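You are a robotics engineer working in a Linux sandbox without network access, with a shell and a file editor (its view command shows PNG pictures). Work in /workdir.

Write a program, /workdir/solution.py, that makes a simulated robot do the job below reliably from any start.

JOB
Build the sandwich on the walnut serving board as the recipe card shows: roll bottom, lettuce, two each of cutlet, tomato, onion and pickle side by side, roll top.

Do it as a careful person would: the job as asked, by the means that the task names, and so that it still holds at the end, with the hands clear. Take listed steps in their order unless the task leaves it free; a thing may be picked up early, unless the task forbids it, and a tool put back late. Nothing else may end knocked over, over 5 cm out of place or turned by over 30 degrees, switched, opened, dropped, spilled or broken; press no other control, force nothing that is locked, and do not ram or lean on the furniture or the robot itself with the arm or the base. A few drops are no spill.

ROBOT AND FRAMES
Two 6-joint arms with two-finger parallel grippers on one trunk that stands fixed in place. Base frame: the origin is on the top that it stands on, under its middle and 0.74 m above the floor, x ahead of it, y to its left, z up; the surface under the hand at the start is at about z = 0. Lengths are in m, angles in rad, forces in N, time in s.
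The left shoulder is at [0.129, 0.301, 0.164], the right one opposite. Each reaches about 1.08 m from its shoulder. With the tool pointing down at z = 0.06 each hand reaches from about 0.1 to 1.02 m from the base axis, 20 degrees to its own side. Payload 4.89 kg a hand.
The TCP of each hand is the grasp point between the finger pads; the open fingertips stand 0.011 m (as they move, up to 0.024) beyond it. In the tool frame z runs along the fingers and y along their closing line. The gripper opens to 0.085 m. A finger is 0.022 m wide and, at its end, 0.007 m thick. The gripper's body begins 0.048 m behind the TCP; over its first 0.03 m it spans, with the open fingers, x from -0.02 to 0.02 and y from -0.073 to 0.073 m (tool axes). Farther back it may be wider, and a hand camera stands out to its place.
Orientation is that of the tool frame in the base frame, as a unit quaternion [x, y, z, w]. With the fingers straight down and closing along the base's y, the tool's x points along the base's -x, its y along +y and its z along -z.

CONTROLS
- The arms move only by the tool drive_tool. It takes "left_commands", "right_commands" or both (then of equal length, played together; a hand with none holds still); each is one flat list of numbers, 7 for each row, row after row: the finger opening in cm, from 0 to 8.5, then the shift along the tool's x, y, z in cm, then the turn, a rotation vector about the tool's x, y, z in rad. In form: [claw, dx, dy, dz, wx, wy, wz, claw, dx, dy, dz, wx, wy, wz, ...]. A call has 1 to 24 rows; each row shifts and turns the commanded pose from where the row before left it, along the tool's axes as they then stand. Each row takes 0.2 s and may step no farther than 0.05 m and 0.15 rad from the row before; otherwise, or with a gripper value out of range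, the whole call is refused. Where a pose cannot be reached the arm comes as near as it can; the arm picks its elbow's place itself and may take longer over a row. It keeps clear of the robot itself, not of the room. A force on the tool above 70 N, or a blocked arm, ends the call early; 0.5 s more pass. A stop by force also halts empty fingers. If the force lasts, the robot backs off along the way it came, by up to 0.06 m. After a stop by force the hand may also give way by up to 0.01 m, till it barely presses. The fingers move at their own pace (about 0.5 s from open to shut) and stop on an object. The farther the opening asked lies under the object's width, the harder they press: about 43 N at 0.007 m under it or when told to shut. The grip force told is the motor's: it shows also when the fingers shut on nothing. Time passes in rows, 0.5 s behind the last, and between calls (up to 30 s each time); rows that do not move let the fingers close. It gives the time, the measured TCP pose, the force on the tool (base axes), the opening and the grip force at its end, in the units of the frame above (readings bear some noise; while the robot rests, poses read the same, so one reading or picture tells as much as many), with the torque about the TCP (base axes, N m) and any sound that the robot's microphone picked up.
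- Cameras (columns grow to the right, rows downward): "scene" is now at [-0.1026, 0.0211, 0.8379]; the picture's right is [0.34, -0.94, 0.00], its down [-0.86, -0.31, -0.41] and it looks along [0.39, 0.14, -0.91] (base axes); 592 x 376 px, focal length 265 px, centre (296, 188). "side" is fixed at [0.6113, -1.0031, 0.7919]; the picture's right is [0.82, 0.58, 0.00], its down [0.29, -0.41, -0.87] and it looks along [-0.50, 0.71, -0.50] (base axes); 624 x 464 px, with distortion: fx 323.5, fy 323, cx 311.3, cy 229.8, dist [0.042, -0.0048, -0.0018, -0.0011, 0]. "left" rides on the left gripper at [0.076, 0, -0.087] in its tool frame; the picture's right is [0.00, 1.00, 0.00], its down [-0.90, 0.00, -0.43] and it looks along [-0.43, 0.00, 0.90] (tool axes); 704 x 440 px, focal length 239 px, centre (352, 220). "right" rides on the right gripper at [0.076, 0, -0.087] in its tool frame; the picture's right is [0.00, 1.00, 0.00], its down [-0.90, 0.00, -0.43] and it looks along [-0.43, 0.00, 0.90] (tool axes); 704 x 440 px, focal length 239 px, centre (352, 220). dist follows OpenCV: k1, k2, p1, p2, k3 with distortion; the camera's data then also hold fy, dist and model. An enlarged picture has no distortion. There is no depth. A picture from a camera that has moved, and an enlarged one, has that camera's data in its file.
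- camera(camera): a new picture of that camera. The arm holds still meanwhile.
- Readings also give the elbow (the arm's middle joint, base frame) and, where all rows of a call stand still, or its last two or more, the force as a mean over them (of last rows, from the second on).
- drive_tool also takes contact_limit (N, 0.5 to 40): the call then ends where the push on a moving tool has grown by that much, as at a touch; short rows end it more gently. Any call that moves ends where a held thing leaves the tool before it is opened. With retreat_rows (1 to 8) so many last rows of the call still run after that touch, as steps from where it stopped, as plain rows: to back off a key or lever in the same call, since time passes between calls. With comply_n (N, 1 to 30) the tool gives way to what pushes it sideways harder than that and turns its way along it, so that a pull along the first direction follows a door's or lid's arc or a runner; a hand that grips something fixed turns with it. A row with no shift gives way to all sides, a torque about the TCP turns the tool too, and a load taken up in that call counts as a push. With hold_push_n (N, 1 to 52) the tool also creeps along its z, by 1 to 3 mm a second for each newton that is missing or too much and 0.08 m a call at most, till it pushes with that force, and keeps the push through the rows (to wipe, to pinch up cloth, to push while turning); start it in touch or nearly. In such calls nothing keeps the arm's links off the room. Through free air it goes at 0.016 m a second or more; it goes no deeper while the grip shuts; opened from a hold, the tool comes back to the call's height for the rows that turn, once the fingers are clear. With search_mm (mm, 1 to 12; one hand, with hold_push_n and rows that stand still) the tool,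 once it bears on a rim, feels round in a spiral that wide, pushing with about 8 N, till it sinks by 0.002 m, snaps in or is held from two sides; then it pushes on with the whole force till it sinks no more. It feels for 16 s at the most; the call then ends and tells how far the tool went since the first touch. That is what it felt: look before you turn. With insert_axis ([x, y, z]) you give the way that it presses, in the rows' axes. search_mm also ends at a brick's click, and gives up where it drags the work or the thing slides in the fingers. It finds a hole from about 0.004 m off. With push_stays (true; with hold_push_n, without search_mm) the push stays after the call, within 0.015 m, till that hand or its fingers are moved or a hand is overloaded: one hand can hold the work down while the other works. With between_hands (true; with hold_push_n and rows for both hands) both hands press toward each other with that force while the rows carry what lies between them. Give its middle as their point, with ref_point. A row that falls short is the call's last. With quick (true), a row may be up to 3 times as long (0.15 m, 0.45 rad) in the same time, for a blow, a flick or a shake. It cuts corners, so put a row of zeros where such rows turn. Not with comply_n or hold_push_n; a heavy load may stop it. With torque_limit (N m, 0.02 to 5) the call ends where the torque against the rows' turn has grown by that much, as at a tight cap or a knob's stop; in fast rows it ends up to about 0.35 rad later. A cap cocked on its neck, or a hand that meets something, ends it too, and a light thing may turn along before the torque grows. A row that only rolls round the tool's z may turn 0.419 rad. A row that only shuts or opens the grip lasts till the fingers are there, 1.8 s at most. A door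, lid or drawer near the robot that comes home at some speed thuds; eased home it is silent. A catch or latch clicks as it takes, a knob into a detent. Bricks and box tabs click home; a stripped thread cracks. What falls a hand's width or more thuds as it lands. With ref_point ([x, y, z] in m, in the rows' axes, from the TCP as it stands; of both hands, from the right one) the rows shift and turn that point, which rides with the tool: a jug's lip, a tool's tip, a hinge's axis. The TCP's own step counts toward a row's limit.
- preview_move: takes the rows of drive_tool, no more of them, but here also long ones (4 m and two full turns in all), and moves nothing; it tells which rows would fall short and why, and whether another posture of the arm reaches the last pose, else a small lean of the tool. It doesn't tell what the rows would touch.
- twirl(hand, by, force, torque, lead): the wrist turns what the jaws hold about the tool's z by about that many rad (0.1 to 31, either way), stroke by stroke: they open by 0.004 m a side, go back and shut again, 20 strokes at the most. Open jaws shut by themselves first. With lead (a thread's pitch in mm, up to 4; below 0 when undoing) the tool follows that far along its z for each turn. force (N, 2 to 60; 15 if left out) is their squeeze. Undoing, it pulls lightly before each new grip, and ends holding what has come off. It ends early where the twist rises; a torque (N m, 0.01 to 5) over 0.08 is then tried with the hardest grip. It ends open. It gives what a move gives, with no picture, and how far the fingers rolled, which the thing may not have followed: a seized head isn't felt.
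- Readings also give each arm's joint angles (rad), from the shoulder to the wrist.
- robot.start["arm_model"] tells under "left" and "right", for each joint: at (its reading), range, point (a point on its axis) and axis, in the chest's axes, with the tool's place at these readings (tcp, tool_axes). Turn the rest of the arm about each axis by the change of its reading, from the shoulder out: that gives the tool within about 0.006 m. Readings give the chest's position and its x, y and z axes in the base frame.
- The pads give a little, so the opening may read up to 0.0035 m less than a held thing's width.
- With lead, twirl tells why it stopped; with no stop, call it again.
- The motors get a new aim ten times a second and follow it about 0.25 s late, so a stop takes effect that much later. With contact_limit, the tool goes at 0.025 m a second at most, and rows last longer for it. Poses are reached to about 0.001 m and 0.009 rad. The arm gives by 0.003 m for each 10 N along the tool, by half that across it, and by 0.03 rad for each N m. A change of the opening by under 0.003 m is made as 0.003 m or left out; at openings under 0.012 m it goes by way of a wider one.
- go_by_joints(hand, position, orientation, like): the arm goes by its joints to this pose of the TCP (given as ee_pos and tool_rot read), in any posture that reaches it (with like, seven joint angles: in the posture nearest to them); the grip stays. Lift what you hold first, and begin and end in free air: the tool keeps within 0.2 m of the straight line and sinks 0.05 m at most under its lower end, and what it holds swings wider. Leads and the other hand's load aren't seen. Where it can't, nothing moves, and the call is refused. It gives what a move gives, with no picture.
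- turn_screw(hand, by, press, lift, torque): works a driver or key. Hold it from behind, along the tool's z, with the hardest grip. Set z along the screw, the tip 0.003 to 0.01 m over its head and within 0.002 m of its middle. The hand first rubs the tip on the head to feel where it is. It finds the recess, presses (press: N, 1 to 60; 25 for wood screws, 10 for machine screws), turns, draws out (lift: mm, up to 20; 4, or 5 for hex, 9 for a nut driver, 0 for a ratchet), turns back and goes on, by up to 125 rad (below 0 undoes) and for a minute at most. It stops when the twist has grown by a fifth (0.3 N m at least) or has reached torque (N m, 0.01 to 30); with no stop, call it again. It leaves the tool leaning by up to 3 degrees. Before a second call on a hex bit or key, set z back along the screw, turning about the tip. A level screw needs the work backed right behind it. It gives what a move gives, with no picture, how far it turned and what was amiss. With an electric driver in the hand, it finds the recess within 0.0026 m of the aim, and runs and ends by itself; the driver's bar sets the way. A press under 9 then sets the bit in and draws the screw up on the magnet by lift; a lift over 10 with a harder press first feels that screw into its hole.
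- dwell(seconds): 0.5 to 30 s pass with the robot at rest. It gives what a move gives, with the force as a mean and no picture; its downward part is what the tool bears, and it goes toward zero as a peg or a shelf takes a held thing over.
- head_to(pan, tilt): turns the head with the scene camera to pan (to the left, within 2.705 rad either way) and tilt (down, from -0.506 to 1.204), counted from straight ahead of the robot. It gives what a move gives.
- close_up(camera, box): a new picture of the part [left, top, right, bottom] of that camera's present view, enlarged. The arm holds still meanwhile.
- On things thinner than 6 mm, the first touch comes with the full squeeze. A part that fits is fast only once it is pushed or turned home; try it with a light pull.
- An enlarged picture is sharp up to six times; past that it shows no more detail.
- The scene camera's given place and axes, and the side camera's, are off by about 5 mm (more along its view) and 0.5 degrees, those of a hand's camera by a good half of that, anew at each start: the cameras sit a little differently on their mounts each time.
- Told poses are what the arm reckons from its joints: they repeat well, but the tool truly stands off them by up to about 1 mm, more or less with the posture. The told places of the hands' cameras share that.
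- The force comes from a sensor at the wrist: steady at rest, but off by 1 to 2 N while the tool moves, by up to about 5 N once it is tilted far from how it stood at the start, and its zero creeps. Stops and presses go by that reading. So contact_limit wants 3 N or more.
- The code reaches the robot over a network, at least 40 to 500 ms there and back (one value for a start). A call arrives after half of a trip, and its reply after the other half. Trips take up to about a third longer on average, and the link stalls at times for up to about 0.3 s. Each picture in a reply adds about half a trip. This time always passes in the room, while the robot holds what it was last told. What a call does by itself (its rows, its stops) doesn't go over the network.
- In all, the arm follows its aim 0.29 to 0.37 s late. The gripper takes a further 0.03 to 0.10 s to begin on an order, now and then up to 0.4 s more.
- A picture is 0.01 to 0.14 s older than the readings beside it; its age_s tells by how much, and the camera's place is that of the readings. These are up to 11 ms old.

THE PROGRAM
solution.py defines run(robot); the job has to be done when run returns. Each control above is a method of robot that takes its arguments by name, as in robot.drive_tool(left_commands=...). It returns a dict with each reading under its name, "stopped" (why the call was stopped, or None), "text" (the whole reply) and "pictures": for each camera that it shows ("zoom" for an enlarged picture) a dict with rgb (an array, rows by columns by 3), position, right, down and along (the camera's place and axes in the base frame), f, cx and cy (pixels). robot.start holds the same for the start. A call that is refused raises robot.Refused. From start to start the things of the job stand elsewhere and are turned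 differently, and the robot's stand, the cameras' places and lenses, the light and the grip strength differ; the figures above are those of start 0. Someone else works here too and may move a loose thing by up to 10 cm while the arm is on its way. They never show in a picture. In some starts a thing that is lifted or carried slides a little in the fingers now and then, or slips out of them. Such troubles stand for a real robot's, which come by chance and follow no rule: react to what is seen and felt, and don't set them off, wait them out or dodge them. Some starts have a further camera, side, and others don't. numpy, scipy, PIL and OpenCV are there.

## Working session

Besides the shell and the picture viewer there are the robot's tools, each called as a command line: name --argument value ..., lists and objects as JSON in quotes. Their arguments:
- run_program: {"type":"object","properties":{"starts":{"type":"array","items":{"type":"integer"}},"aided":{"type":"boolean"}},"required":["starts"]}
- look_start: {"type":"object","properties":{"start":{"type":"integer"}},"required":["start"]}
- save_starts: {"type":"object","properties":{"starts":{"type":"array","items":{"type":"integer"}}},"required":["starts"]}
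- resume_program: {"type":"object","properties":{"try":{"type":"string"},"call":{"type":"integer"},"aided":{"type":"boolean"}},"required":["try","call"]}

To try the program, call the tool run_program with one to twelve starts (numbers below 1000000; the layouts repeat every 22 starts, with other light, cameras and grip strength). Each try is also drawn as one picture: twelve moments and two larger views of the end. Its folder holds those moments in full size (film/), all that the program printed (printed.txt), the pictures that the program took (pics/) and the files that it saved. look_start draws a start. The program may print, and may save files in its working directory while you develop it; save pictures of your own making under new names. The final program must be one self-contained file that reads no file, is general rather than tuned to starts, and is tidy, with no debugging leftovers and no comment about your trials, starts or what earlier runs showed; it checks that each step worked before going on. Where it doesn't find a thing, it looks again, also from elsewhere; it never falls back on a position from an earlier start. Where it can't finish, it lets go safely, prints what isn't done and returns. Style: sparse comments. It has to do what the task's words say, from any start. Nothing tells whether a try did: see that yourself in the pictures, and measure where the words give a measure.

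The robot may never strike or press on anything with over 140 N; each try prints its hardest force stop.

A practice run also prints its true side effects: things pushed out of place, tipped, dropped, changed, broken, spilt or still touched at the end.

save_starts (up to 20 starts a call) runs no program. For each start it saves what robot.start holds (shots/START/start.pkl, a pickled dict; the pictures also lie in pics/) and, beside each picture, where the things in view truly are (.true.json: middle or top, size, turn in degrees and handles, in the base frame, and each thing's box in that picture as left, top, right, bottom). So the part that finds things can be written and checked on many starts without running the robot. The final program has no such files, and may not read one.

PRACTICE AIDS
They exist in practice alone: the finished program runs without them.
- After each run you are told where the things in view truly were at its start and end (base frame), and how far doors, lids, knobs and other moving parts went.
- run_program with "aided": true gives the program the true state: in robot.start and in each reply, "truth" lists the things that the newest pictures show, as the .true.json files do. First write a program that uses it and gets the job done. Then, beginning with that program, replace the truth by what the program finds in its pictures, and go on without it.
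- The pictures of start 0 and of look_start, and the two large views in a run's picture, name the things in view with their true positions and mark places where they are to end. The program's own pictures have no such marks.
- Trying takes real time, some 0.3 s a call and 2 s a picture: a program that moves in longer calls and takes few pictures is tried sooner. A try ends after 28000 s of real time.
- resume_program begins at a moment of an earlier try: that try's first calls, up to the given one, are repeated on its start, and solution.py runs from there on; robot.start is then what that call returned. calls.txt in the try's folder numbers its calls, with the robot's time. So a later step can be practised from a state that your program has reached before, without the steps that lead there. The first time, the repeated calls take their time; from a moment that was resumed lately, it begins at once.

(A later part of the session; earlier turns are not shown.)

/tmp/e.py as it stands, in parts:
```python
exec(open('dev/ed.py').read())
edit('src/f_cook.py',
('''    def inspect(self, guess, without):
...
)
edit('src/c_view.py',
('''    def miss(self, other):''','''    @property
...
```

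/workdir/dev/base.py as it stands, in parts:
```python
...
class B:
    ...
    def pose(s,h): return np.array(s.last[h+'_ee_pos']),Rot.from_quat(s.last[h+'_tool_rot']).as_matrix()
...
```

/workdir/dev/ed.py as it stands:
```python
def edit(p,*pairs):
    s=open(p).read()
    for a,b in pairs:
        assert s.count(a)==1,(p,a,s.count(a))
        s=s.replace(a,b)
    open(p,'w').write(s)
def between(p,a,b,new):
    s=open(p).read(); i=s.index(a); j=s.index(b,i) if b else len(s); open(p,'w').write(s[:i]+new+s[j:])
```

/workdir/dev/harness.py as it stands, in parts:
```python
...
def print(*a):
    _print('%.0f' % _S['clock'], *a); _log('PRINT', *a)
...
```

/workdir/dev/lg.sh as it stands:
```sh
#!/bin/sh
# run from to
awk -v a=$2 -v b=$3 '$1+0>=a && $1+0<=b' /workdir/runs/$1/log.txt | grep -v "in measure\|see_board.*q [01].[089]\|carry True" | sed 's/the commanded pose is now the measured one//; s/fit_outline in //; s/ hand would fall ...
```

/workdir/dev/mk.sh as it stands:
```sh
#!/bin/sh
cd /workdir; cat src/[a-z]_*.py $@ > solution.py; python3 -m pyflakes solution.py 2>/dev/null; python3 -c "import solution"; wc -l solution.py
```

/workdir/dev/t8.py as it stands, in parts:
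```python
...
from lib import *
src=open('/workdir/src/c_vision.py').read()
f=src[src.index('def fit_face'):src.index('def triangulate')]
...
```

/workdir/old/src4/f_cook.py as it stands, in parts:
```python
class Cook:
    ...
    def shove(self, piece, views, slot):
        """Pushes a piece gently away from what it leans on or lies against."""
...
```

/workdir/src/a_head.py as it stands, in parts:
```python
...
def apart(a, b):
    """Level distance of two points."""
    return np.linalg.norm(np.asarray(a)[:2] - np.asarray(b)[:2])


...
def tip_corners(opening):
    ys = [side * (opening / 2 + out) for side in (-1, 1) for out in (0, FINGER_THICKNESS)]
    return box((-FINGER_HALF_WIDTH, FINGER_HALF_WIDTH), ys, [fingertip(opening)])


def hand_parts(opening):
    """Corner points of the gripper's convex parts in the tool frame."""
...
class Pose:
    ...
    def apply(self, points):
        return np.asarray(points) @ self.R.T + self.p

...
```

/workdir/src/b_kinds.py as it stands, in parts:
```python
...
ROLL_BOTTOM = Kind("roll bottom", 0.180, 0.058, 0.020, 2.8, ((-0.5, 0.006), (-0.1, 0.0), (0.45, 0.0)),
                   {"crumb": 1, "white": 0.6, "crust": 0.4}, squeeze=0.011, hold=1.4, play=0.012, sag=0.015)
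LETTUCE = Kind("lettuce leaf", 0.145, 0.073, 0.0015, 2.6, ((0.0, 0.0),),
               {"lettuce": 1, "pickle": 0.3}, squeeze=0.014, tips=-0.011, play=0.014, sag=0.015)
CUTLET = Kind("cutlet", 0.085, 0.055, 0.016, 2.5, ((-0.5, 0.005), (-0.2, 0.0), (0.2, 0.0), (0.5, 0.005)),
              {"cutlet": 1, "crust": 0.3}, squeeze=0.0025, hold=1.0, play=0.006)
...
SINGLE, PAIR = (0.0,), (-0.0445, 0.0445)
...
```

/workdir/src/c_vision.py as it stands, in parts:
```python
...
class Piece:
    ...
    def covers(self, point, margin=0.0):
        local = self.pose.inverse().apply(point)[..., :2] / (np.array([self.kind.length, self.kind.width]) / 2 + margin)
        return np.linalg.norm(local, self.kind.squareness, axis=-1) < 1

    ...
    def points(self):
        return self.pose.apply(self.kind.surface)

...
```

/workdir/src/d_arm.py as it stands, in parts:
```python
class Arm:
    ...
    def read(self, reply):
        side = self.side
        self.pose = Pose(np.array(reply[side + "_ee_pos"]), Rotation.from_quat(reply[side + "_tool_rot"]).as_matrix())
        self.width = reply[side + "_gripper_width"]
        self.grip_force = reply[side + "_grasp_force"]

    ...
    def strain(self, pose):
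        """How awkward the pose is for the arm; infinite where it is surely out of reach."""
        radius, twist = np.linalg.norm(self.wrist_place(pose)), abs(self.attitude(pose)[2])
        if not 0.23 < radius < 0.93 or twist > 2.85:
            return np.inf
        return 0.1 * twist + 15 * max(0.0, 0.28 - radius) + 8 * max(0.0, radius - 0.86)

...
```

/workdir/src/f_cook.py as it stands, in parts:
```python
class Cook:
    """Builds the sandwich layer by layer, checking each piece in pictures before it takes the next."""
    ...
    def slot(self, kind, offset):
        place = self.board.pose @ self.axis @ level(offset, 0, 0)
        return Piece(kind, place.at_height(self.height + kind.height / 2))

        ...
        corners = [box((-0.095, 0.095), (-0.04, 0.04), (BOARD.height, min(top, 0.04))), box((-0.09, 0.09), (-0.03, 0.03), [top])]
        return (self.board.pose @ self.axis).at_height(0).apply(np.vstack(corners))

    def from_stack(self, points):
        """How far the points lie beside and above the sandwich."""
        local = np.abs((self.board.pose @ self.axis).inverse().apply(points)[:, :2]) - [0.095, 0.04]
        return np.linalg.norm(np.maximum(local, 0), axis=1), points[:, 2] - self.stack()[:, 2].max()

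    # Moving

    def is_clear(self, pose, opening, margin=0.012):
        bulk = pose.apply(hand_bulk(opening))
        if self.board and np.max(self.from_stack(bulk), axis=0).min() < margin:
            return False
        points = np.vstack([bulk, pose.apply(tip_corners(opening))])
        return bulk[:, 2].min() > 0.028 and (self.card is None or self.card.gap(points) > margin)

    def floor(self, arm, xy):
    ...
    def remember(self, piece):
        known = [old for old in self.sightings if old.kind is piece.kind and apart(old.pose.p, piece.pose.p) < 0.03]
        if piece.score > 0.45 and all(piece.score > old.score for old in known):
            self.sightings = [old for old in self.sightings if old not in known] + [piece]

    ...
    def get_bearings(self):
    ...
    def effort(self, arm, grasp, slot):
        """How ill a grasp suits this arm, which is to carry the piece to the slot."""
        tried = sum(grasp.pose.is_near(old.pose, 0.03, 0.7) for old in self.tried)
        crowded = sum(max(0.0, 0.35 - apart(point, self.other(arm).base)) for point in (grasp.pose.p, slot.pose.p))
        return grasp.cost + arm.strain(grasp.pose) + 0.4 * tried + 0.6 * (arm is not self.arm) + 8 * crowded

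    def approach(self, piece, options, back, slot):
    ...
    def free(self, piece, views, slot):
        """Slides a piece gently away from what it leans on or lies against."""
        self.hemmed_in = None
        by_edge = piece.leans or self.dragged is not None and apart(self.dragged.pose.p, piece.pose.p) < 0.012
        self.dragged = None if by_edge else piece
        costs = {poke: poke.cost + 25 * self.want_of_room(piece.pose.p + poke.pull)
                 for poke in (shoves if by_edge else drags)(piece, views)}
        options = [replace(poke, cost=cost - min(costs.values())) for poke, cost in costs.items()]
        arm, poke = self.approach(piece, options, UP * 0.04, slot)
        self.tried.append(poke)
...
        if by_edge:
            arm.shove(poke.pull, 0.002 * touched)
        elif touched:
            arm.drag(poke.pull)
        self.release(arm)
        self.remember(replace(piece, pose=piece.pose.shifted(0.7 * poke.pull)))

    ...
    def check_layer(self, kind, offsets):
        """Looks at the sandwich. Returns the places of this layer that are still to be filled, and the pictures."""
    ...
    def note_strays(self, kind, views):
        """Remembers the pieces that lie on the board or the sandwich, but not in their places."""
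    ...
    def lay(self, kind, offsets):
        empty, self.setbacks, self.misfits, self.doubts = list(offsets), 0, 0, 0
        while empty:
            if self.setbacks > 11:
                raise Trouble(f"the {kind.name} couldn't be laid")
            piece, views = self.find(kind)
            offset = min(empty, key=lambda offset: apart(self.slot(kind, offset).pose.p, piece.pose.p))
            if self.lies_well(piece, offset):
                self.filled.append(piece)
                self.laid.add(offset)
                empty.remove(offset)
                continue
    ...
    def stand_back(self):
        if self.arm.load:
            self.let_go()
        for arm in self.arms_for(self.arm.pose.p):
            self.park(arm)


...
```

```bash
cd /workdir; python3 - <<'EOF'
s=open('/tmp/e.py').read()
s="exec(open('dev/ed.py').read())\n"+s[s.index("edit('src/c_view.py'"):].replace("src/c_view.py","src/c_vision.py")
exec(s)
EOF
cat > dev/exp10.py <<'EOF'

def _exp(robot):
    c = Cook(robot); c.get_bearings(); c.layers = [ROLL_BOTTOM, LETTUCE]
    empty, views = c.check_layer(CUTLET, PAIR); c.note_strays(CUTLET, views); c.fallen = CUTLET
    c.filled = []
    for piece in [c.slot(CUTLET, o) for o in PAIR if o not in empty]: c.remember(replace(piece, score=2.0))
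    try: c.lay(CUTLET, PAIR); print('laid')
    except Trouble as t: print(t)
    c.stand_back()
_real_run = _exp
EOF
dev/mk.sh dev/harness.py dev/exp10.py; rm -f log.txt
```

```text
1502 solution.py
```

resume_program --try "036_start18" --call 163 --aided true

```text
start 18: the program ran to its end; ended at 649 s after 280 calls; force stops 0; side effects: none; picture: runs/037_start18/film.png
truly, at the start (base frame, m): roll bottom middle [0.287, 0.348, 0.01], turned 25.0 degrees; lettuce leaf middle [0.449, -0.333, 0.019], its own corners [[0.433, -0.27, 0.017], [0.411, -0.383, 0.018], [0.465, -0.394, 0.018], [0.488, -0.281, 0.017]], 100% lying open; fried cutlet middle [0.215, 0.074, 0.021], turned 5.0 degrees; fried cutlet middle [0.407, 0.124, 0.016], turned -92.0 degrees; tomato slice middle [0.07, -0.181, 0.005], turned -108.0 degrees; tomato slice middle [0.224, -0.06, 0.005], turned 111.0 degrees; red onion slice middle [0.435, -0.473, 0.005], turned -54.0 degrees; red onion slice middle [0.345, -0.306, 0.011], turned 82.0 degrees; pickle chip middle [0.211, -0.552, 0.005], turned -142.0 degrees; pickle chip middle [0.247, -0.16, 0.005], turned 119.0 degrees; roll top middle [0.304, 0.21, 0.013], turned 175.0 degrees; walnut serving board middle [0.367, -0.111, 0.008], turned -97.0 degrees; recipe card middle [0.64, -0.058, 0.133], turned -93.0 degrees; white prep mat middle [0.29, -0.375, 0.003], turned -90.0 degrees; small draining rack middle [0.29, 0.087, 0.007], turned -85.0 degrees
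truly, at the end (base frame, m): roll bottom middle [0.363, -0.109, 0.026], turned -101.0 degrees; lettuce leaf middle [0.365, -0.108, 0.037], its own corners [[0.348, -0.045, 0.038], [0.328, -0.159, 0.037], [0.382, -0.169, 0.037], [0.403, -0.055, 0.035]], 100% lying open; fried cutlet middle [0.373, -0.068, 0.045], turned -11.0 degrees; fried cutlet middle [0.442, -0.152, 0.018], turned -17.0 degrees; tomato slice middle [0.07, -0.181, 0.005], turned -108.0 degrees; tomato slice middle [0.224, -0.06, 0.005], turned 111.0 degrees; red onion slice middle [0.435, -0.473, 0.005], turned -54.0 degrees; red onion slice middle [0.345, -0.306, 0.011], turned 82.0 degrees; pickle chip middle [0.211, -0.552, 0.005], turned -142.0 degrees; pickle chip middle [0.247, -0.16, 0.005], turned 119.0 degrees; roll top middle [0.304, 0.21, 0.013], turned 175.0 degrees; walnut serving board middle [0.367, -0.111, 0.008], turned -97.0 degrees; fork cup middle [0.17, 0.975, 0.043], turned -90.0 degrees
313 Trying again: a finger met something beside the cutlet.
372 Trying again: a finger met something beside the cutlet.
430 Trying again: a finger met something beside the cutlet.
489 Trying again: a finger met something beside the cutlet.
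558 Trying again: a finger met something beside the cutlet.
609 Trying again: a finger met something beside the cutlet.
644 the cutlet couldn't be laid
```

```bash
cd /workdir; dev/lg.sh 037_start18 280 650 170 | grep -v "check_layer\|set_opening\|STOP\|let_go\|push:" | head -90
```

```text
 281.4    spot_near 6 serving board [ 364. -104.   12.] 0.5
 281.4    spot_near 8 serving board [ 364. -104.   12.] 0.51
 281.4    measure in inspect [6, 8] serving board [ 367. -109.    8.] yaw 83 tilt 0.0 q 0.89 | err [-0.1  2.1  0. ] dyaw 0.0 true tilt 0
 285.7 find call 25 cutlet
 290.4    measure in inspect [14, 12] cutlet [372. -67.  45.] yaw 81 tilt 0.0 q 0.99 | err [-0.2  2.5  0.2] dyaw -0.9 true tilt 0
 290.4 find call 32 cutlet
 297.2    measure in inspect [18, 16] cutlet [ 417. -144.   24.] yaw 75 tilt 0.0 q 0.80 | err [-0.2  1.5  0. ] dyaw -3.3 true tilt 0
 297.2 pick call 39   
 303.4    approach left open 0.071 cost 3.75 tool tilt 0 twist -1.03 at [ 0.4168 -0.1435  0.039 ]
 303.4    pick [19] cutlet [ 417. -144.   24.] yaw 75 tilt 0.0 q 0.89 | err [-0.2  0.9  0. ] dyaw -3.2 true tilt 0
 307.6    feel_down touch 14.5 off [ 0.5  0.  14.5]
 311.7    feel_down touch 17.3 off [ 0.6 -0.1 17.3]
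 313.2 PRINT Trying again: a finger met something beside the cutlet.
 320.6 find call 55 cutlet
 326.2    measure in inspect [25, 23] cutlet [ 420. -144.   24.] yaw 79 tilt 0.0 q 0.43 | err [3.4 1.3 0. ] dyaw 1.2 true tilt 0
 326.2 free call 62   
 330.5    approach left open 0.014 cost 0.00 tool tilt 0 twist 0.28 at [ 0.4204 -0.1437  0.0566]
 335.6    feel_down touch 5.6 off [-0.1 -0.   5.6]
 342.4 find call 69 cutlet
 355.1    measure in inspect [28, 30] cutlet [ 417. -144.   24.] yaw 75 tilt 0.0 q 0.79 | err [-1.   0.9  0. ] dyaw -3.5 true tilt 0
 355.1 pick call 79   
 362.4    approach left open 0.071 cost 3.51 tool tilt 0 twist 2.11 at [ 0.417  -0.1441  0.039 ]
 362.4    pick [31] cutlet [ 418. -145.   24.] yaw 75 tilt 0.0 q 0.89 | err [0.1 0.2 0. ] dyaw -3.1 true tilt 0
 366.4    feel_down touch 14.5 off [-0.2 -0.6 14.5]
 370.2    feel_down touch 17.4 off [ 0.1 -0.7 17.4]
 371.6 PRINT Trying again: a finger met something beside the cutlet.
 380.5 find call 95 cutlet
 386.7    measure in inspect [37, 35] cutlet [ 418. -144.   24.] yaw 75 tilt 0.0 q 0.84 | err [0.1 1.3 0. ] dyaw -2.7 true tilt 0
 386.7 free call 102   
 391.5    approach left open 0.014 cost 0.00 tool tilt 0 twist -1.21 at [ 0.3884 -0.1951  0.0454]
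 399.0    feel_down touch 9.3 off [0.1 0.5 9.3]
 408.3 find call 112 cutlet
 416.9    measure in inspect [43, 45] cutlet [ 418. -144.   24.] yaw 75 tilt 0.0 q 0.91 | err [-0.2  1.1  0. ] dyaw -2.8 true tilt 0
 416.9 pick call 126   
 420.7    approach left open 0.071 cost 3.73 tool tilt 0 twist -1.03 at [ 0.4178 -0.1439  0.039 ]
 420.7    pick [46] cutlet [ 418. -144.   24.] yaw 75 tilt 0.0 q 1.00 | err [-0.3  0.7  0. ] dyaw -2.6 true tilt 0
 424.8    feel_down touch 14.6 off [ 0.2 -0.2 14.6]
 428.6    feel_down touch 17.3 off [ 0.  -0.1 17.3]
 430.1 PRINT Trying again: a finger met something beside the cutlet.
 436.5 find call 142 cutlet
 443.8    measure in inspect [50, 52] cutlet [ 417. -145.   24.] yaw 75 tilt 0.0 q 0.88 | err [-0.8  0.5  0. ] dyaw -3.4 true tilt 0
 443.8 free call 149   
 453.3    approach left open 0.014 cost 0.08 tool tilt 0 twist -2.34 at [ 0.4172 -0.1445  0.0566]
 458.2    feel_down touch 5.6 off [-0.5  0.5  5.6]
 465.0 find call 157 cutlet
 474.2    measure in inspect [56, 54] cutlet [ 417. -144.   24.] yaw 75 tilt 0.0 q 0.92 | err [-1.1  0.7  0. ] dyaw -2.9 true tilt 0
 474.2 pick call 165   
 479.6    approach left open 0.071 cost 3.73 tool tilt 0 twist 2.12 at [ 0.4169 -0.1443  0.039 ]
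 479.6    pick [57] cutlet [ 418. -145.   24.] yaw 75 tilt 0.0 q 1.00 | err [-0.1  0.3  0. ] dyaw -3.0 true tilt 0
 483.7    feel_down touch 14.6 off [ 0.6 -0.4 14.6]
 487.6    feel_down touch 17.4 off [ 0.1 -0.1 17.4]
 488.9 PRINT Trying again: a finger met something beside the cutlet.
 496.7 find call 181 cutlet
 505.1    measure in inspect [63, 61] cutlet [ 418. -144.   24.] yaw 75 tilt 0.0 q 0.91 | err [-0.1  0.9  0. ] dyaw -2.9 true tilt 0
 505.1 free call 188   
 509.7    approach left open 0.014 cost 0.06 tool tilt 0 twist -0.84 at [ 0.4179 -0.0848  0.0454]
 519.3    feel_down touch None off [0.1 0.4 0.4]
 528.6 find call 198 cutlet
 542.4    measure in inspect [67, 65] cutlet [ 412. -187.   24.] yaw 67 tilt 0.0 q 1.00 | err [ 0.1 -1.2  0. ] dyaw -2.6 true tilt 0
 542.4 pick call 208   
 548.7    approach right open 0.071 cost 2.69 tool tilt 0 twist 0.92 at [ 0.4121 -0.1872  0.039 ]
 548.7    pick [68] cutlet [ 412. -186.   24.] yaw 68 tilt 0.0 q 1.00 | err [0.2 0.1 0. ] dyaw -2.0 true tilt 0
 552.6    feel_down touch 14.1 off [ 0.6 -0.3 14.1]
 556.6    feel_down touch 15.2 off [ 0.6 -0.2 15.2]
 558.1 PRINT Trying again: a finger met something beside the cutlet.
 566.8 find call 224 cutlet
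 573.1    measure in inspect [74, 72] cutlet [ 412. -187.   24.] yaw 67 tilt 0.0 q 0.98 | err [ 0.3 -0.9  0. ] dyaw -2.7 true tilt 0
 573.1 free call 231   
 577.9    approach right open 0.014 cost 0.00 tool tilt 0 twist -0.26 at [ 0.4123 -0.1869  0.0566]
 583.2    feel_down touch 5.1 off [0.2 0.1 5.1]
 590.0 find call 238 cutlet
 594.3    measure in inspect [76, 78] cutlet [ 415. -187.   24.] yaw 68 tilt 0.0 q 0.99 | err [-0.1 -0.2  0. ] dyaw -2.8 true tilt 0
 594.3 pick call 245   
 599.1    approach right open 0.071 cost 1.54 tool tilt 0 twist 0.93 at [ 0.4149 -0.1872  0.039 ]
 599.1    pick [79] cutlet [ 415. -186.   24.] yaw 69 tilt 0.0 q 1.00 | err [-0.2  0.5  0. ] dyaw -2.5 true tilt 0
 603.2    feel_down touch 13.7 off [ 0.8 -0.3 13.7]
 607.9    feel_down touch 10.2 off [ 0.2  0.1 10.2]
 609.2 PRINT Trying again: a finger met something beside the cutlet.
 616.0 find call 261 cutlet
 621.1    measure in inspect [83, 85] cutlet [ 415. -187.   24.] yaw 68 tilt 0.0 q 0.99 | err [-0.   0.1  0. ] dyaw -3.1 true tilt 0
 621.1 free call 268   
 625.4    approach right open 0.014 cost 0.00 tool tilt 0 twist 0.91 at [ 0.3853 -0.2385  0.0454]
 634.7    feel_down touch None off [ 0.   0.3 -0.4]
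 643.9 PRINT the cutlet couldn't be laid
 643.9 stand_back call 278
 648.7 real 524 cpu 46 calls 280
```

```bash
cd /workdir; cat > /tmp/e.py <<'EOF'
exec(open('dev/ed.py').read())
edit('src/f_cook.py',
('''        by_edge = piece.leans or self.dragged is not None and apart(self.dragged.pose.p, piece.pose.p) < 0.012
''','''        sticks = self.dragged is not None and apart(self.dragged.pose.p, piece.pose.p) < 0.012
        by_edge = piece.leans or sticks or self.board.covers(piece.pose.p)
'''),
('''        if by_edge:
            arm.shove(poke.pull, 0.002 * touched)
        elif touched:
''','''        if piece.leans or by_edge and not touched:
            arm.shove(poke.pull, 0.002 * touched)
        elif touched and not by_edge:
'''),
('self.setbacks > 11','self.setbacks > 19'))
EOF
python3 /tmp/e.py; dev/mk.sh dev/harness.py dev/exp10.py; rm -f log.txt
```

```text
1503 solution.py
```

resume_program --try "036_start18" --call 163 --aided true

```text
start 18: the program ran to its end; ended at 875 s after 487 calls; force stops 0; side effects: none; picture: runs/038_start18/film.png
truly, at the start (base frame, m): roll bottom middle [0.287, 0.348, 0.01], turned 25.0 degrees; lettuce leaf middle [0.449, -0.333, 0.019], its own corners [[0.433, -0.27, 0.017], [0.411, -0.383, 0.018], [0.465, -0.394, 0.018], [0.488, -0.281, 0.017]], 100% lying open; fried cutlet middle [0.215, 0.074, 0.021], turned 5.0 degrees; fried cutlet middle [0.407, 0.124, 0.016], turned -92.0 degrees; tomato slice middle [0.07, -0.181, 0.005], turned -108.0 degrees; tomato slice middle [0.224, -0.06, 0.005], turned 111.0 degrees; red onion slice middle [0.435, -0.473, 0.005], turned -54.0 degrees; red onion slice middle [0.345, -0.306, 0.011], turned 82.0 degrees; pickle chip middle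 [0.211, -0.552, 0.005], turned -142.0 degrees; pickle chip middle [0.247, -0.16, 0.005], turned 119.0 degrees; roll top middle [0.304, 0.21, 0.013], turned 175.0 degrees; walnut serving board middle [0.367, -0.111, 0.008], turned -97.0 degrees; recipe card middle [0.64, -0.058, 0.133], turned -93.0 degrees; white prep mat middle [0.29, -0.375, 0.003], turned -90.0 degrees; small draining rack middle [0.29, 0.087, 0.007], turned -85.0 degrees
truly, at the end (base frame, m): roll bottom middle [0.353, -0.113, 0.026], turned -100.0 degrees; lettuce leaf middle [0.362, -0.11, 0.037], its own corners [[0.341, -0.048, 0.037], [0.328, -0.164, 0.037], [0.382, -0.17, 0.037], [0.397, -0.055, 0.037]], 100% lying open; fried cutlet middle [0.349, -0.054, 0.045], turned -11.0 degrees; fried cutlet middle [0.461, -0.109, 0.008], turned -6.0 degrees; tomato slice middle [0.07, -0.181, 0.005], turned -108.0 degrees; tomato slice middle [0.224, -0.06, 0.005], turned 111.0 degrees; red onion slice middle [0.435, -0.473, 0.005], turned -54.0 degrees; red onion slice middle [0.345, -0.306, 0.011], turned 82.0 degrees; pickle chip middle [0.211, -0.552, 0.005], turned -142.0 degrees; pickle chip middle [0.247, -0.16, 0.005], turned 119.0 degrees; roll top middle [0.304, 0.21, 0.013], turned 175.0 degrees; walnut serving board middle [0.367, -0.111, 0.008], turned -97.0 degrees
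312 Trying again: a finger met something beside the cutlet.
627 Trying again: the left arm was stopped: the arm fell short.
859 Trying again: neither arm reaches the cutlet.
867 the cutlet couldn't be laid
```

```bash
cd /workdir; dev/lg.sh 038_start18 290 900 170 | grep -v "check_layer\|set_opening\|let_go\|push:\|find call\|spot_near" | head -120
```

```text
 296.2    measure in inspect [15, 17] cutlet [ 417. -144.   24.] yaw 75 tilt 0.0 q 0.80 | err [-0.2  1.5  0. ] dyaw -3.3 true tilt 0
 296.2 pick call 38   
 302.5    approach left open 0.071 cost 3.82 tool tilt 0 twist -1.03 at [ 0.4168 -0.1435  0.039 ]
 302.5    pick [18] cutlet [ 417. -144.   24.] yaw 75 tilt 0.0 q 0.90 | err [0.2 1.  0. ] dyaw -3.2 true tilt 0
 306.4   STOP call 43 stopped in row 9 (left hand): the force on the tool changed by as much as was asked; the commanded pose now lies on the row's line, as far along as 
 306.4    feel_down touch 14.3 off [-0.3 -0.2 14.3]
 310.2   STOP call 46 stopped in row 4 (left hand): the force on the tool changed by as much as was asked; the commanded pose now lies on the row's line, as far along as 
 310.2    feel_down touch 17.7 off [-0.4 -0.2 17.7]
 311.5 PRINT Trying again: a finger met something beside the cutlet.
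 324.3    measure in inspect [24, 22] cutlet [ 420. -144.   24.] yaw 78 tilt 0.0 q 0.49 | err [3.4 1.4 0. ] dyaw -0.4 true tilt 0
 324.3 free call 61   
 330.6    approach left open 0.014 cost 0.00 tool tilt 0 twist -1.21 at [ 0.3908 -0.1948  0.0454]
 340.2    feel_down touch None off [ 0.7 -0.1 -1. ]
 355.6    measure in inspect [28, 26] cutlet [ 440. -105.   20.] yaw 80 tilt 38.0 q 1.00 | err [-0.6  1.5  0.1] dyaw -0.7 true tilt 39
 355.6 free call 78   
 359.7    approach left open 0.014 cost 0.01 tool tilt 0 twist 0.08 at [ 0.4025 -0.0757  0.0483]
 362.4   STOP call 82 stopped in row 4 (left hand): the force on the tool changed by as much as was asked; the commanded pose now lies on the row's line, as far along as 
 362.4    feel_down touch 28.9 off [ 1.3 -0.1 28.9]
 379.9    measure in inspect [34, 36] cutlet [ 440. -106.   21.] yaw 80 tilt 38.0 q 1.00 | err [-0.7  1.4  0.6] dyaw -0.8 true tilt 39
 379.9 free call 101   
 384.8    approach left open 0.014 cost 0.10 tool tilt 0 twist 1.19 at [ 0.3945 -0.1241  0.0501]
 391.6   STOP call 106 stopped in row 4 (left hand): the force on the tool changed by as much as was asked; the commanded pose now lies on the row's line, as far along as
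 391.6    feel_down touch 11.9 off [ 0.5 -0.2 11.9]
 409.8    measure in inspect [42, 44] cutlet [ 442. -106.   20.] yaw 80 tilt 34.7 q 1.00 | err [0.2 1.3 0.7] dyaw -0.8 true tilt 35
 409.8 free call 125   
 418.7    approach left open 0.014 cost 0.00 tool tilt 0 twist -2.51 at [ 0.4011 -0.0998  0.0497]
 421.7   STOP call 130 stopped in row 5 (left hand): the force on the tool changed by as much as was asked; the commanded pose now lies on the row's line, as far along as
 421.7    feel_down touch 27.2 off [ 0.8 -0.6 27.2]
 444.0    measure in inspect [50, 52] cutlet [ 442. -106.   20.] yaw 80 tilt 34.4 q 0.99 | err [0.1 1.4 1.2] dyaw -0.8 true tilt 35
 444.0 free call 150   
 448.4    approach left open 0.014 cost 0.01 tool tilt 0 twist 0.07 at [ 0.4038 -0.0754  0.0473]
 451.7   STOP call 155 stopped in row 1 (left hand): the force on the tool changed by as much as was asked; the commanded pose now lies on the row's line, as far along as
 451.7    feel_down touch 29.7 off [ 0.3 -0.4 29.7]
 469.3    measure in inspect [58, 60] cutlet [ 442. -106.   19.] yaw 80 tilt 34.4 q 0.99 | err [0.1 1.5 0.1] dyaw -0.7 true tilt 35
 469.3 free call 174   
 473.9    approach left open 0.014 cost 0.10 tool tilt 0 twist 1.18 at [ 0.3957 -0.1237  0.0471]
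 478.2   STOP call 178 stopped in row 11 (left hand): the force on the tool changed by as much as was asked; the commanded pose now lies on the row's line, as far along a
 478.2    feel_down touch 18.1 off [ 0.1 -0.  18.1]
 496.3    measure in inspect [68, 66] cutlet [ 442. -106.   19.] yaw 80 tilt 34.3 q 0.99 | err [ 0.2  1.5 -0.1] dyaw -0.7 true tilt 35
 496.3 free call 197   
 505.5    approach left open 0.014 cost 0.00 tool tilt 0 twist -2.52 at [ 0.401  -0.0994  0.0489]
 508.4   STOP call 202 stopped in row 5 (left hand): the force on the tool changed by as much as was asked; the commanded pose now lies on the row's line, as far along as
 508.4    feel_down touch 28.5 off [ 1.2 -1.  28.4]
 530.6    measure in inspect [74, 76] cutlet [ 442. -106.   20.] yaw 80 tilt 34.5 q 0.99 | err [0.2 1.4 0.6] dyaw -0.8 true tilt 35
 530.6 free call 222   
 535.1    approach left open 0.014 cost 0.00 tool tilt 0 twist 0.06 at [ 0.4041 -0.0752  0.0468]
 540.7   STOP call 228 stopped in row 4 (left hand): the force on the tool changed by as much as was asked; the commanded pose now lies on the row's line, as far along as
 540.7    feel_down touch 29.7 off [ 1.  -0.9 29.7]
 558.3    measure in inspect [84, 82] cutlet [ 443. -106.   19.] yaw 80 tilt 33.9 q 1.00 | err [-0.4  1.2 -0.1] dyaw -0.5 true tilt 34
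 558.3 free call 247   
 563.2    approach left open 0.014 cost 0.11 tool tilt 0 twist 1.17 at [ 0.3961 -0.1236  0.0465]
 566.2   STOP call 251 stopped in row 6 (left hand): the force on the tool changed by as much as was asked; the commanded pose now lies on the row's line, as far along as
 566.2    feel_down touch 24.3 off [ 0.8 -0.1 24.3]
 584.4    measure in inspect [90, 92] cutlet [ 443. -106.   19.] yaw 80 tilt 33.7 q 0.99 | err [-0.4  1.3  0.4] dyaw -0.8 true tilt 34
 584.4 free call 270   
 593.1    approach left open 0.014 cost 0.00 tool tilt 0 twist -2.51 at [ 0.4013 -0.0996  0.049 ]
 596.2   STOP call 275 stopped in row 6 (left hand): the force on the tool changed by as much as was asked; the commanded pose now lies on the row's line, as far along as
 596.2    feel_down touch 28.3 off [ 0.8 -0.6 28.3]
 618.6    measure in inspect [98, 100] cutlet [ 443. -106.   19.] yaw 80 tilt 33.4 q 0.99 | err [-0.4  1.5 -0.2] dyaw -0.6 true tilt 34
 618.6 free call 295   
 623.1    approach left open 0.014 cost 0.00 tool tilt 0 twist 0.06 at [ 0.4044 -0.0749  0.0459]
 627.3 PRINT Trying again: the left arm was stopped: the arm fell short.
 643.5    measure in inspect [104, 106] cutlet [388. -66.  46.] yaw 78 tilt 0.0 q 0.99 | err [-0.   1.9  0.6] dyaw -1.6 true tilt 0
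 643.5 pick call 315   
 647.4    approach left open 0.071 cost 0.00 tool tilt 0 twist -1.03 at [ 0.388  -0.0661  0.0606]
 647.4    pick [107] cutlet [388. -66.  46.] yaw 78 tilt 0.0 q 1.00 | err [-0.3  2.2  0.6] dyaw -1.9 true tilt 0
 653.3    feel_down touch None off [-0.5 -0.4  0.7]
 655.5    holds_with 1.0 True last 1.6
 657.0 place call 323 
 658.5    holds_with 0.25 True last 1.2
 658.5    check_load [108] cutlet [370. -66.  65.] yaw 84 tilt 0.3 q 1.00 | err [0. 2. 1.] dyaw -0.4 true tilt 0
 663.0    feel_down touch None off [-0.3 -0.   0.4]
 674.9    measure in inspect [112, 114] cutlet [ 443. -105.   19.] yaw 80 tilt 33.4 q 1.00 | err [-0.   1.5  0.1] dyaw -1.2 true tilt 34
 674.9 free call 342   
 680.4    approach left open 0.014 cost 0.00 tool tilt 0 twist 0.08 at [ 0.4045 -0.0756  0.0457]
 685.2   STOP call 348 stopped in row 3 (left hand): the force on the tool changed by as much as was asked; the commanded pose now lies on the row's line, as far along as
 685.2    feel_down touch 30.1 off [ 0.5 -1.7 30. ]
 688.1   STOP call 350 stopped in row 4 (left hand): the force on the tool changed by as much as was asked; the commanded pose now lies on the row's line, as far along as
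 701.5    measure in inspect [122, 120] cutlet [ 443. -105.   20.] yaw 80 tilt 32.9 q 1.00 | err [-0.1  1.7  0.6] dyaw -1.3 true tilt 34
 701.5 free call 367   
 708.3    approach left open 0.014 cost 0.12 tool tilt 0 twist 1.20 at [ 0.3962 -0.1244  0.0464]
 713.4   STOP call 371 stopped in row 16 (left hand): the force on the tool changed by as much as was asked; the commanded pose now lies on the row's line, as far along a
 713.4    feel_down touch 15.5 off [-0.  -0.4 15.5]
 733.7    measure in inspect [130, 128] cutlet [ 443. -105.   20.] yaw 80 tilt 33.2 q 1.00 | err [0.1 1.7 0.5] dyaw -1.3 true tilt 34
 733.7 free call 390   
 740.3    approach left open 0.014 cost 0.03 tool tilt 0 twist -2.50 at [ 0.4015 -0.0997  0.0487]
 746.0   STOP call 394 stopped in row 17 (left hand): the force on the tool changed by as much as was asked; the commanded pose now lies on the row's line, as far along a
 746.0    feel_down touch 13.0 off [ 0.4 -0.8 13. ]
 766.0    measure in inspect [138, 136] cutlet [ 443. -105.   20.] yaw 80 tilt 32.7 q 1.00 | err [-0.   1.8  0.7] dyaw -1.4 true tilt 34
 766.0 free call 413   
 771.5    approach left open 0.014 cost 0.00 tool tilt 0 twist 0.08 at [ 0.4044 -0.0755  0.0458]
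 776.7   STOP call 419 stopped in row 5 (left hand): the force on the tool changed by as much as was asked; the commanded pose now lies on the row's line, as far along as
 776.7    feel_down touch 15.2 off [-1.8  2.2 15. ]
 795.1    measure in inspect [146, 144] cutlet [ 443. -105.   20.] yaw 80 tilt 32.5 q 1.00 | err [0.4 1.8 0.6] dyaw -1.1 true tilt 33
 795.1 free call 438   
 802.0    approach left open 0.014 cost 0.15 tool tilt 0 twist 1.19 at [ 0.3967 -0.1243  0.0462]
 807.5   STOP call 442 stopped in row 17 (left hand): the force on the tool changed by as much as was asked; the commanded pose now lies on the row's line, as far along a
 807.5    feel_down touch 13.5 off [-0.1 -0.1 13.5]
 827.4    measure in inspect [154, 152] cutlet [ 445. -105.   19.] yaw 80 tilt 33.3 q 1.00 | err [0.6 1.6 1.1] dyaw -0.8 true tilt 32
 827.4 free call 461   
 834.0    approach left open 0.014 cost 0.08 tool tilt 0 twist -2.57 at [ 0.4035 -0.0973  0.0486]
 843.6    feel_down touch None off [ 0.9 -0.3  0.5]
 859.2    measure in inspect [158, 156] cutlet [ 461. -108.    8.] yaw 81 tilt 0.0 q 1.00 | err [-0.3  1.1  0. ] dyaw -2.6 true tilt 0
 859.2 pick call 478   
 859.2 PRINT Trying again: neither arm reaches the cutlet.
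 866.8 PRINT the cutlet couldn't be laid
 866.8 stand_back call 484
 875.0 real 745 cpu 68 calls 487
```

View /workdir/runs/038_start18/film.png

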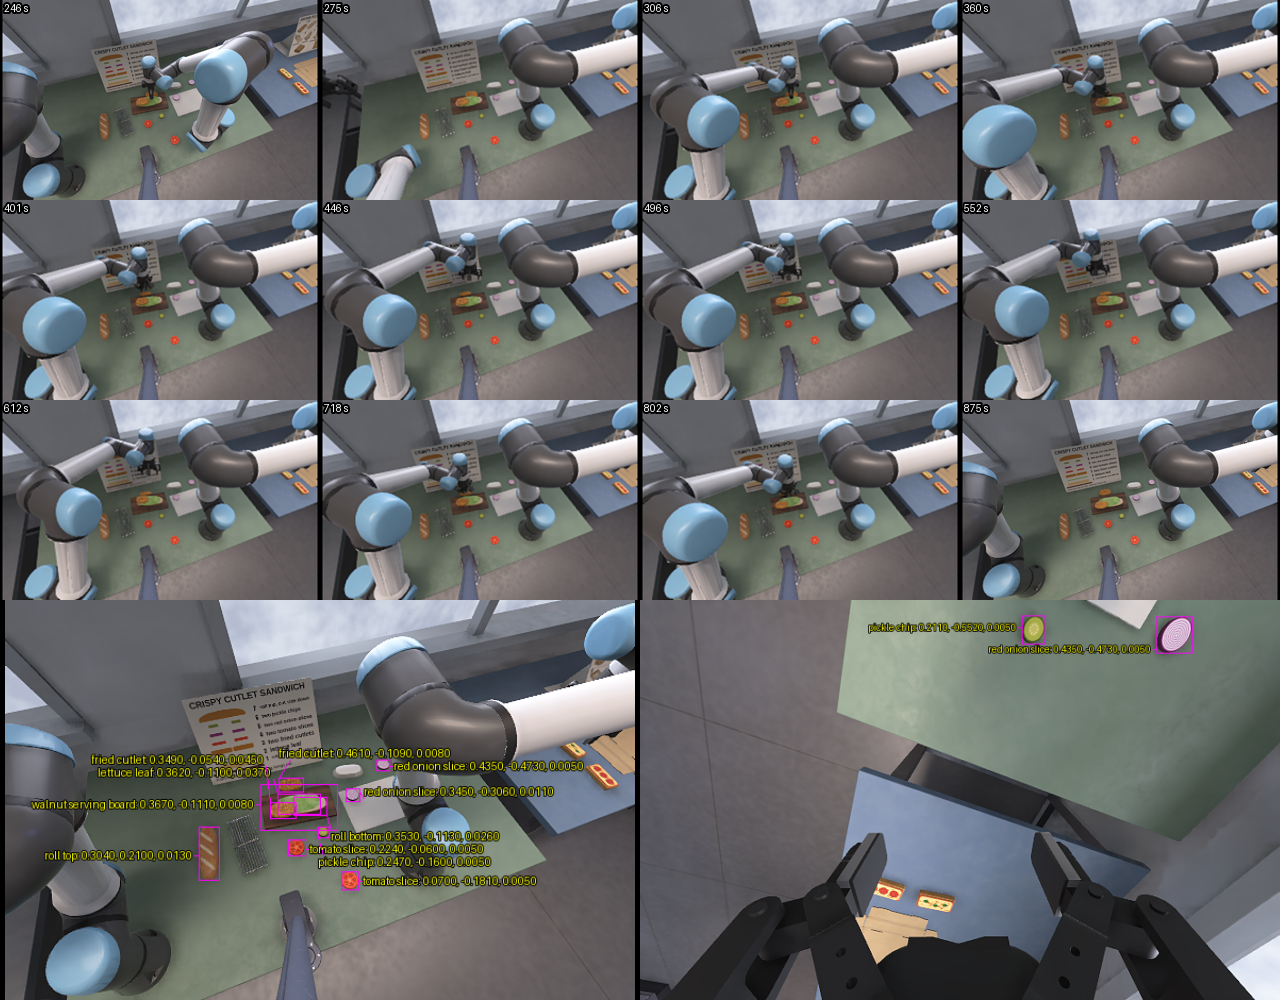

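```bash
cd /workdir; cat > /tmp/e.py <<'EOF'
exec(open('dev/ed.py').read())
edit('src/f_cook.py',
('''    # Moving
''','''    def meets_stack(self, points):
        """Whether any of the points lies within the sandwich so far."""
        over = points[:, 2] - self.height - 0.001
        return (np.any((self.from_stack(points)[0] == 0) & (over < 0))
                or any(np.any(piece.covers(points, 0.004) & (over < piece.kind.height)) for piece in self.filled))

    # Moving
'''),
('''        return grasp.cost + arm.strain(grasp.pose) + 0.4 * tried + 0.6 * (arm is not self.arm) + 8 * crowded
''','''        fingers = grasp.pose.apply(np.vstack(hand_parts(grasp.opening)[:2]))
        return (grasp.cost + arm.strain(grasp.pose) + 0.4 * tried + 0.6 * (arm is not self.arm) + 8 * crowded
                + 5 * self.meets_stack(np.vstack([fingers + share * np.array(grasp.pull) for share in (0, 0.5, 1)])))
'''),
('''        if piece.leans or by_edge and not touched:
''','''        if by_edge and arm.pose.apply(tip_corners(arm.opening))[:, 2].min() < piece.points[:, 2].max() - 0.004:
'''))
EOF
python3 /tmp/e.py; sed -n '/def free/,/def carry/p' src/f_cook.py; dev/mk.sh dev/harness.py dev/exp10.py; rm -f log.txt
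```

```text
    def free(self, piece, views, slot):
        """Slides a piece gently away from what it leans on or lies against."""
        self.hemmed_in = None
        sticks = self.dragged is not None and apart(self.dragged.pose.p, piece.pose.p) < 0.012
        by_edge = piece.leans or sticks or self.board.covers(piece.pose.p)
        self.dragged = None if by_edge else piece
        costs = {poke: poke.cost + 25 * self.want_of_room(piece.pose.p + poke.pull)
                 for poke in (shoves if by_edge else drags)(piece, views)}
        options = [replace(poke, cost=cost - min(costs.values())) for poke, cost in costs.items()]
        arm, poke = self.approach(piece, options, UP * 0.04, slot)
        self.tried.append(poke)
        self.travel(arm, [poke.pose.shifted(UP * (0.025 if by_edge else 0.01))])
        touched = arm.feel_down(poke.pose.shifted(UP * (0.0 if by_edge else -0.006)), 0.004) is not None
        if by_edge and arm.pose.apply(tip_corners(arm.opening))[:, 2].min() < piece.points[:, 2].max() - 0.004:
            arm.shove(poke.pull, 0.002 * touched)
        elif touched and not by_edge:
            arm.drag(poke.pull)
        self.release(arm)
        self.remember(replace(piece, pose=piece.pose.shifted(0.7 * poke.pull)))

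    def carry(self, arm, way, speed=0.12):
1511 solution.py
```

resume_program --try "036_start18" --call 163 --aided true

```text
start 18: the simulator could not run this start; take another
```

```bash
cd /workdir; ls runs | tail -3; ls runs/039* 2>/dev/null; python3 -c "import solution" && echo ok; rm -f log.txt; df -h /workdir | tail -1
```

```text
037_start18
038_start18
039_start18
log.txt
pics
printed.txt
solution.py
ok
/dev/vda        252G  6.1G   76G   8% /
```

resume_program --try "036_start18" --call 163 --aided true

```text
start 18: the program ran to its end; ended at 711 s after 309 calls; force stops 0; side effects: none; picture: runs/040_start18/film.png
truly, at the start (base frame, m): roll bottom middle [0.287, 0.348, 0.01], turned 25.0 degrees; lettuce leaf middle [0.449, -0.333, 0.019], its own corners [[0.433, -0.27, 0.017], [0.411, -0.383, 0.018], [0.465, -0.394, 0.018], [0.488, -0.281, 0.017]], 100% lying open; fried cutlet middle [0.215, 0.074, 0.021], turned 5.0 degrees; fried cutlet middle [0.407, 0.124, 0.016], turned -92.0 degrees; tomato slice middle [0.07, -0.181, 0.005], turned -108.0 degrees; tomato slice middle [0.224, -0.06, 0.005], turned 111.0 degrees; red onion slice middle [0.435, -0.473, 0.005], turned -54.0 degrees; red onion slice middle [0.345, -0.306, 0.011], turned 82.0 degrees; pickle chip middle [0.211, -0.552, 0.005], turned -142.0 degrees; pickle chip middle [0.247, -0.16, 0.005], turned 119.0 degrees; roll top middle [0.304, 0.21, 0.013], turned 175.0 degrees; walnut serving board middle [0.367, -0.111, 0.008], turned -97.0 degrees; recipe card middle [0.64, -0.058, 0.133], turned -93.0 degrees; white prep mat middle [0.29, -0.375, 0.003], turned -90.0 degrees; small draining rack middle [0.29, 0.087, 0.007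], turned -85.0 degrees
truly, at the end (base frame, m): roll bottom middle [0.353, -0.106, 0.026], turned -108.0 degrees; lettuce leaf middle [0.36, -0.107, 0.037], its own corners [[0.346, -0.043, 0.038], [0.32, -0.156, 0.037], [0.373, -0.169, 0.035], [0.401, -0.056, 0.037]], 100% lying open; fried cutlet middle [0.371, -0.066, 0.045], turned -16.0 degrees; fried cutlet middle [0.361, -0.156, 0.045], turned -5.0 degrees; tomato slice middle [0.07, -0.181, 0.005], turned -108.0 degrees; tomato slice middle [0.224, -0.06, 0.005], turned 111.0 degrees; red onion slice middle [0.435, -0.473, 0.005], turned -54.0 degrees; red onion slice middle [0.345, -0.306, 0.011], turned 82.0 degrees; pickle chip middle [0.211, -0.552, 0.005], turned -142.0 degrees; pickle chip middle [0.247, -0.16, 0.005], turned 119.0 degrees; roll top middle [0.304, 0.21, 0.013], turned 175.0 degrees; walnut serving board middle [0.367, -0.111, 0.008], turned -97.0 degrees; fork cup middle [0.17, 0.975, 0.043], turned -90.0 degrees
314 Trying again: a finger met something beside the cutlet.
382 Trying again: a finger met something beside the cutlet.
450 Trying again: a finger met something beside the cutlet.
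511 Trying again: a finger met something beside the cutlet.
576 Trying again: a finger met something beside the cutlet.
651 Trying again: the cutlet slipped from the fingers.
705 laid
```

```bash
cd /workdir; cat runs/039_start18/printed.txt | tail -5; tail -3 runs/039_start18/log.txt | cut -c1-160; echo; dev/lg.sh 040_start18 290 900 150 | grep -v "check_layer\|set_opening\|let_go\|push:\|find call\|spot_near\|STOP\|  pick \[" | head -80
```

```text
444 Trying again: the cutlet is no longer where it was.
482 Trying again: a finger met something beside the cutlet.
553 Trying again: a finger met something beside the cutlet.
618 Trying again: a finger met something beside the cutlet.
687 Trying again: the cutlet slipped from the fingers.
 727.3    fit_outline in check_load [99] cutlet [ 361. -155.   65.] yaw 84 tilt 2.3 q 1.00 | err [ 0.  -1.3  0.6] dyaw -1.1 true tilt 0
 727.3    fit_outline in see_board [99] serving board [ 366. -111.    8.] yaw 83 tilt 0.0 q 1.00 | err [-0.9 -0.3  0. ] dyaw -0.0 true tilt 0
 729.0    carry True force 1.80 width 0.0533

 290.9    measure in inspect [13, 11] cutlet [372. -67.  46.] yaw 81 tilt 0.0 q 1.00 | err [-0.2  2.6  0.8] dyaw -0.9 true tilt 0
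 297.7    measure in inspect [15, 17] cutlet [ 417. -144.   24.] yaw 75 tilt 0.0 q 0.80 | err [-0.2  1.4  0. ] dyaw -3.3 true tilt 0
 297.7 pick call 38   
 304.4    approach left open 0.071 cost 3.81 tool tilt 0 twist -1.03 at [ 0.4168 -0.1436  0.039 ]
 308.5    feel_down touch 14.7 off [-0.1  0.3 14.7]
 312.5    feel_down touch 17.3 off [ 0.  -0.  17.3]
 314.0 PRINT Trying again: a finger met something beside the cutlet.
 326.9    measure in inspect [24, 22] cutlet [ 420. -144.   24.] yaw 79 tilt 0.0 q 0.45 | err [3.2 1.4 0. ] dyaw 0.8 true tilt 0
 326.9 free call 61   
 335.0    approach left open 0.014 cost 2.08 tool tilt 24 twist -1.56 at [ 0.4548 -0.0838  0.0478]
 344.3    feel_down touch None off [-0.9  0.2  0.6]
 367.0    measure in inspect [26, 28] cutlet [ 411. -157.   24.] yaw 76 tilt 0.0 q 0.78 | err [ 0.4 -0.3  0. ] dyaw -3.5 true tilt 0
 367.0 pick call 81   
 372.8    approach right open 0.071 cost 3.83 tool tilt 0 twist 1.00 at [ 0.4114 -0.1573  0.039 ]
 376.9    feel_down touch 14.2 off [ 0.1 -0.6 14.2]
 381.0    feel_down touch 17.0 off [ 0.6 -0.  17. ]
 382.3 PRINT Trying again: a finger met something beside the cutlet.
 395.9    measure in inspect [33, 35] cutlet [ 418. -158.   24.] yaw 74 tilt 0.0 q 0.34 | err [ 6.5 -0.7  0. ] dyaw -6.4 true tilt 0
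 395.9 free call 104   
 403.0    approach right open 0.014 cost 2.07 tool tilt 24 twist 0.53 at [ 0.4522 -0.0976  0.0478]
 412.6    feel_down touch None off [-0.  -0.2 -0.1]
 432.2    measure in inspect [40, 38] cutlet [ 401. -180.   24.] yaw 80 tilt 0.0 q 0.80 | err [-0.  -0.9  0. ] dyaw -3.4 true tilt 0
 432.2 pick call 124   
 440.4    approach right open 0.071 cost 3.46 tool tilt 0 twist -2.04 at [ 0.401  -0.1799  0.039 ]
 444.4    feel_down touch 13.9 off [ 1.  -0.6 13.9]
 448.1    feel_down touch 16.9 off [ 0.8 -0.4 16.9]
 449.5 PRINT Trying again: a finger met something beside the cutlet.
 465.7    measure in inspect [47, 45] cutlet [ 401. -179.   24.] yaw 80 tilt 0.0 q 0.85 | err [ 0.3 -0.2  0. ] dyaw -3.5 true tilt 0
 465.7 free call 147   
 472.3    approach right open 0.014 cost 0.00 tool tilt 0 twist 0.88 at [ 0.3717 -0.2303  0.0454]
 481.7    feel_down touch None off [-0.1  0.1 -0. ]
 495.6    measure in inspect [49, 51] cutlet [ 415. -140.   24.] yaw 90 tilt 0.0 q 0.79 | err [ 0. -0.  0.] dyaw -2.9 true tilt 0
 495.6 pick call 164   
 501.5    approach right open 0.071 cost 3.84 tool tilt 0 twist 1.20 at [ 0.415 -0.14   0.039]
 505.9    feel_down touch 14.1 off [ 0.2  0.5 14.1]
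 509.8    feel_down touch 16.8 off [ 0.4  0.6 16.8]
 511.1 PRINT Trying again: a finger met something beside the cutlet.
 526.5    measure in inspect [56, 58] cutlet [ 415. -141.   24.] yaw 90 tilt 0.0 q 0.72 | err [-0.2 -0.7  0. ] dyaw -3.0 true tilt 0
 526.5 free call 187   
 534.1    approach right open 0.014 cost 0.00 tool tilt 0 twist 0.78 at [ 0.3859 -0.1908  0.0454]
 543.5    feel_down touch None off [ 0.2 -0.2  0.2]
 558.6    measure in inspect [60, 62] cutlet [ 428. -103.   24.] yaw 107 tilt 0.0 q 0.92 | err [-0.  -0.2  0. ] dyaw -4.0 true tilt 0
 558.6 pick call 204   
 566.3    approach right open 0.071 cost 3.78 tool tilt 0 twist 1.44 at [ 0.428  -0.1032  0.039 ]
 570.6    feel_down touch 14.0 off [ 0.2 -0.2 14. ]
 574.5    feel_down touch 16.2 off [ 0.4 -0.2 16.2]
 576.0 PRINT Trying again: a finger met something beside the cutlet.
 592.1    measure in inspect [69, 67] cutlet [ 428. -103.   24.] yaw 107 tilt 0.0 q 0.90 | err [ 0.2 -0.2  0. ] dyaw -3.8 true tilt 0
 592.1 free call 227   
 597.0    approach right open 0.014 cost 2.99 tool tilt 24 twist 0.46 at [ 0.4605 -0.0473  0.0478]
 606.5    feel_down touch None off [-0.9 -0.6  0.2]
 619.4    measure in inspect [71, 73] cutlet [ 417. -130.   24.] yaw 112 tilt 0.0 q 0.78 | err [-0.  -1.1  0. ] dyaw -4.3 true tilt 0
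 619.4 pick call 244   
 627.9    approach right open 0.071 cost 2.94 tool tilt 0 twist -1.58 at [ 0.417  -0.1301  0.039 ]
 632.1    feel_down touch 13.7 off [ 0.3 -0.4 13.7]
 638.1    feel_down touch None off [-0.  -0.2 -0. ]
 643.0    holds_with 1.0 True last 1.1
 644.5 place call 257 
 650.8    holds_with 0.25 False last 0.0
 650.8 PRINT Trying again: the cutlet slipped from the fingers.
 666.5    measure in inspect [79, 81] cutlet [370. -66.  45.] yaw 72 tilt 0.0 q 1.00 | err [ 0.5  0.4 -0.3] dyaw -0.7 true tilt 0
 672.7    measure in inspect [83, 85] cutlet [ 420. -140.   24.] yaw 108 tilt 0.0 q 0.94 | err [ 0.  -0.7  0. ] dyaw -3.2 true tilt 0
 672.7 pick call 284   
 677.8    approach right open 0.071 cost 0.64 tool tilt 0 twist 1.52 at [ 0.42   -0.1397  0.039 ]
 683.5    feel_down touch None off [ 0.9 -0.  -0.1]
 685.0    holds_with 1.0 False last 0.1
 688.9    holds_with 1.0 True last 1.9
 690.4 place call 294 
 694.1    holds_with 0.25 True last 1.4
 694.1    check_load [87] cutlet [ 361. -156.   65.] yaw 83 tilt 0.6 q 0.72 | err [ 0.3  0.1 -0.3] dyaw -2.1 true tilt 0
 698.5    feel_down touch None off [-0.3 -0.4  0.2]
 705.0 PRINT laid
 705.0 stand_back call 307
 710.9 real 781 cpu 66 calls 309
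```

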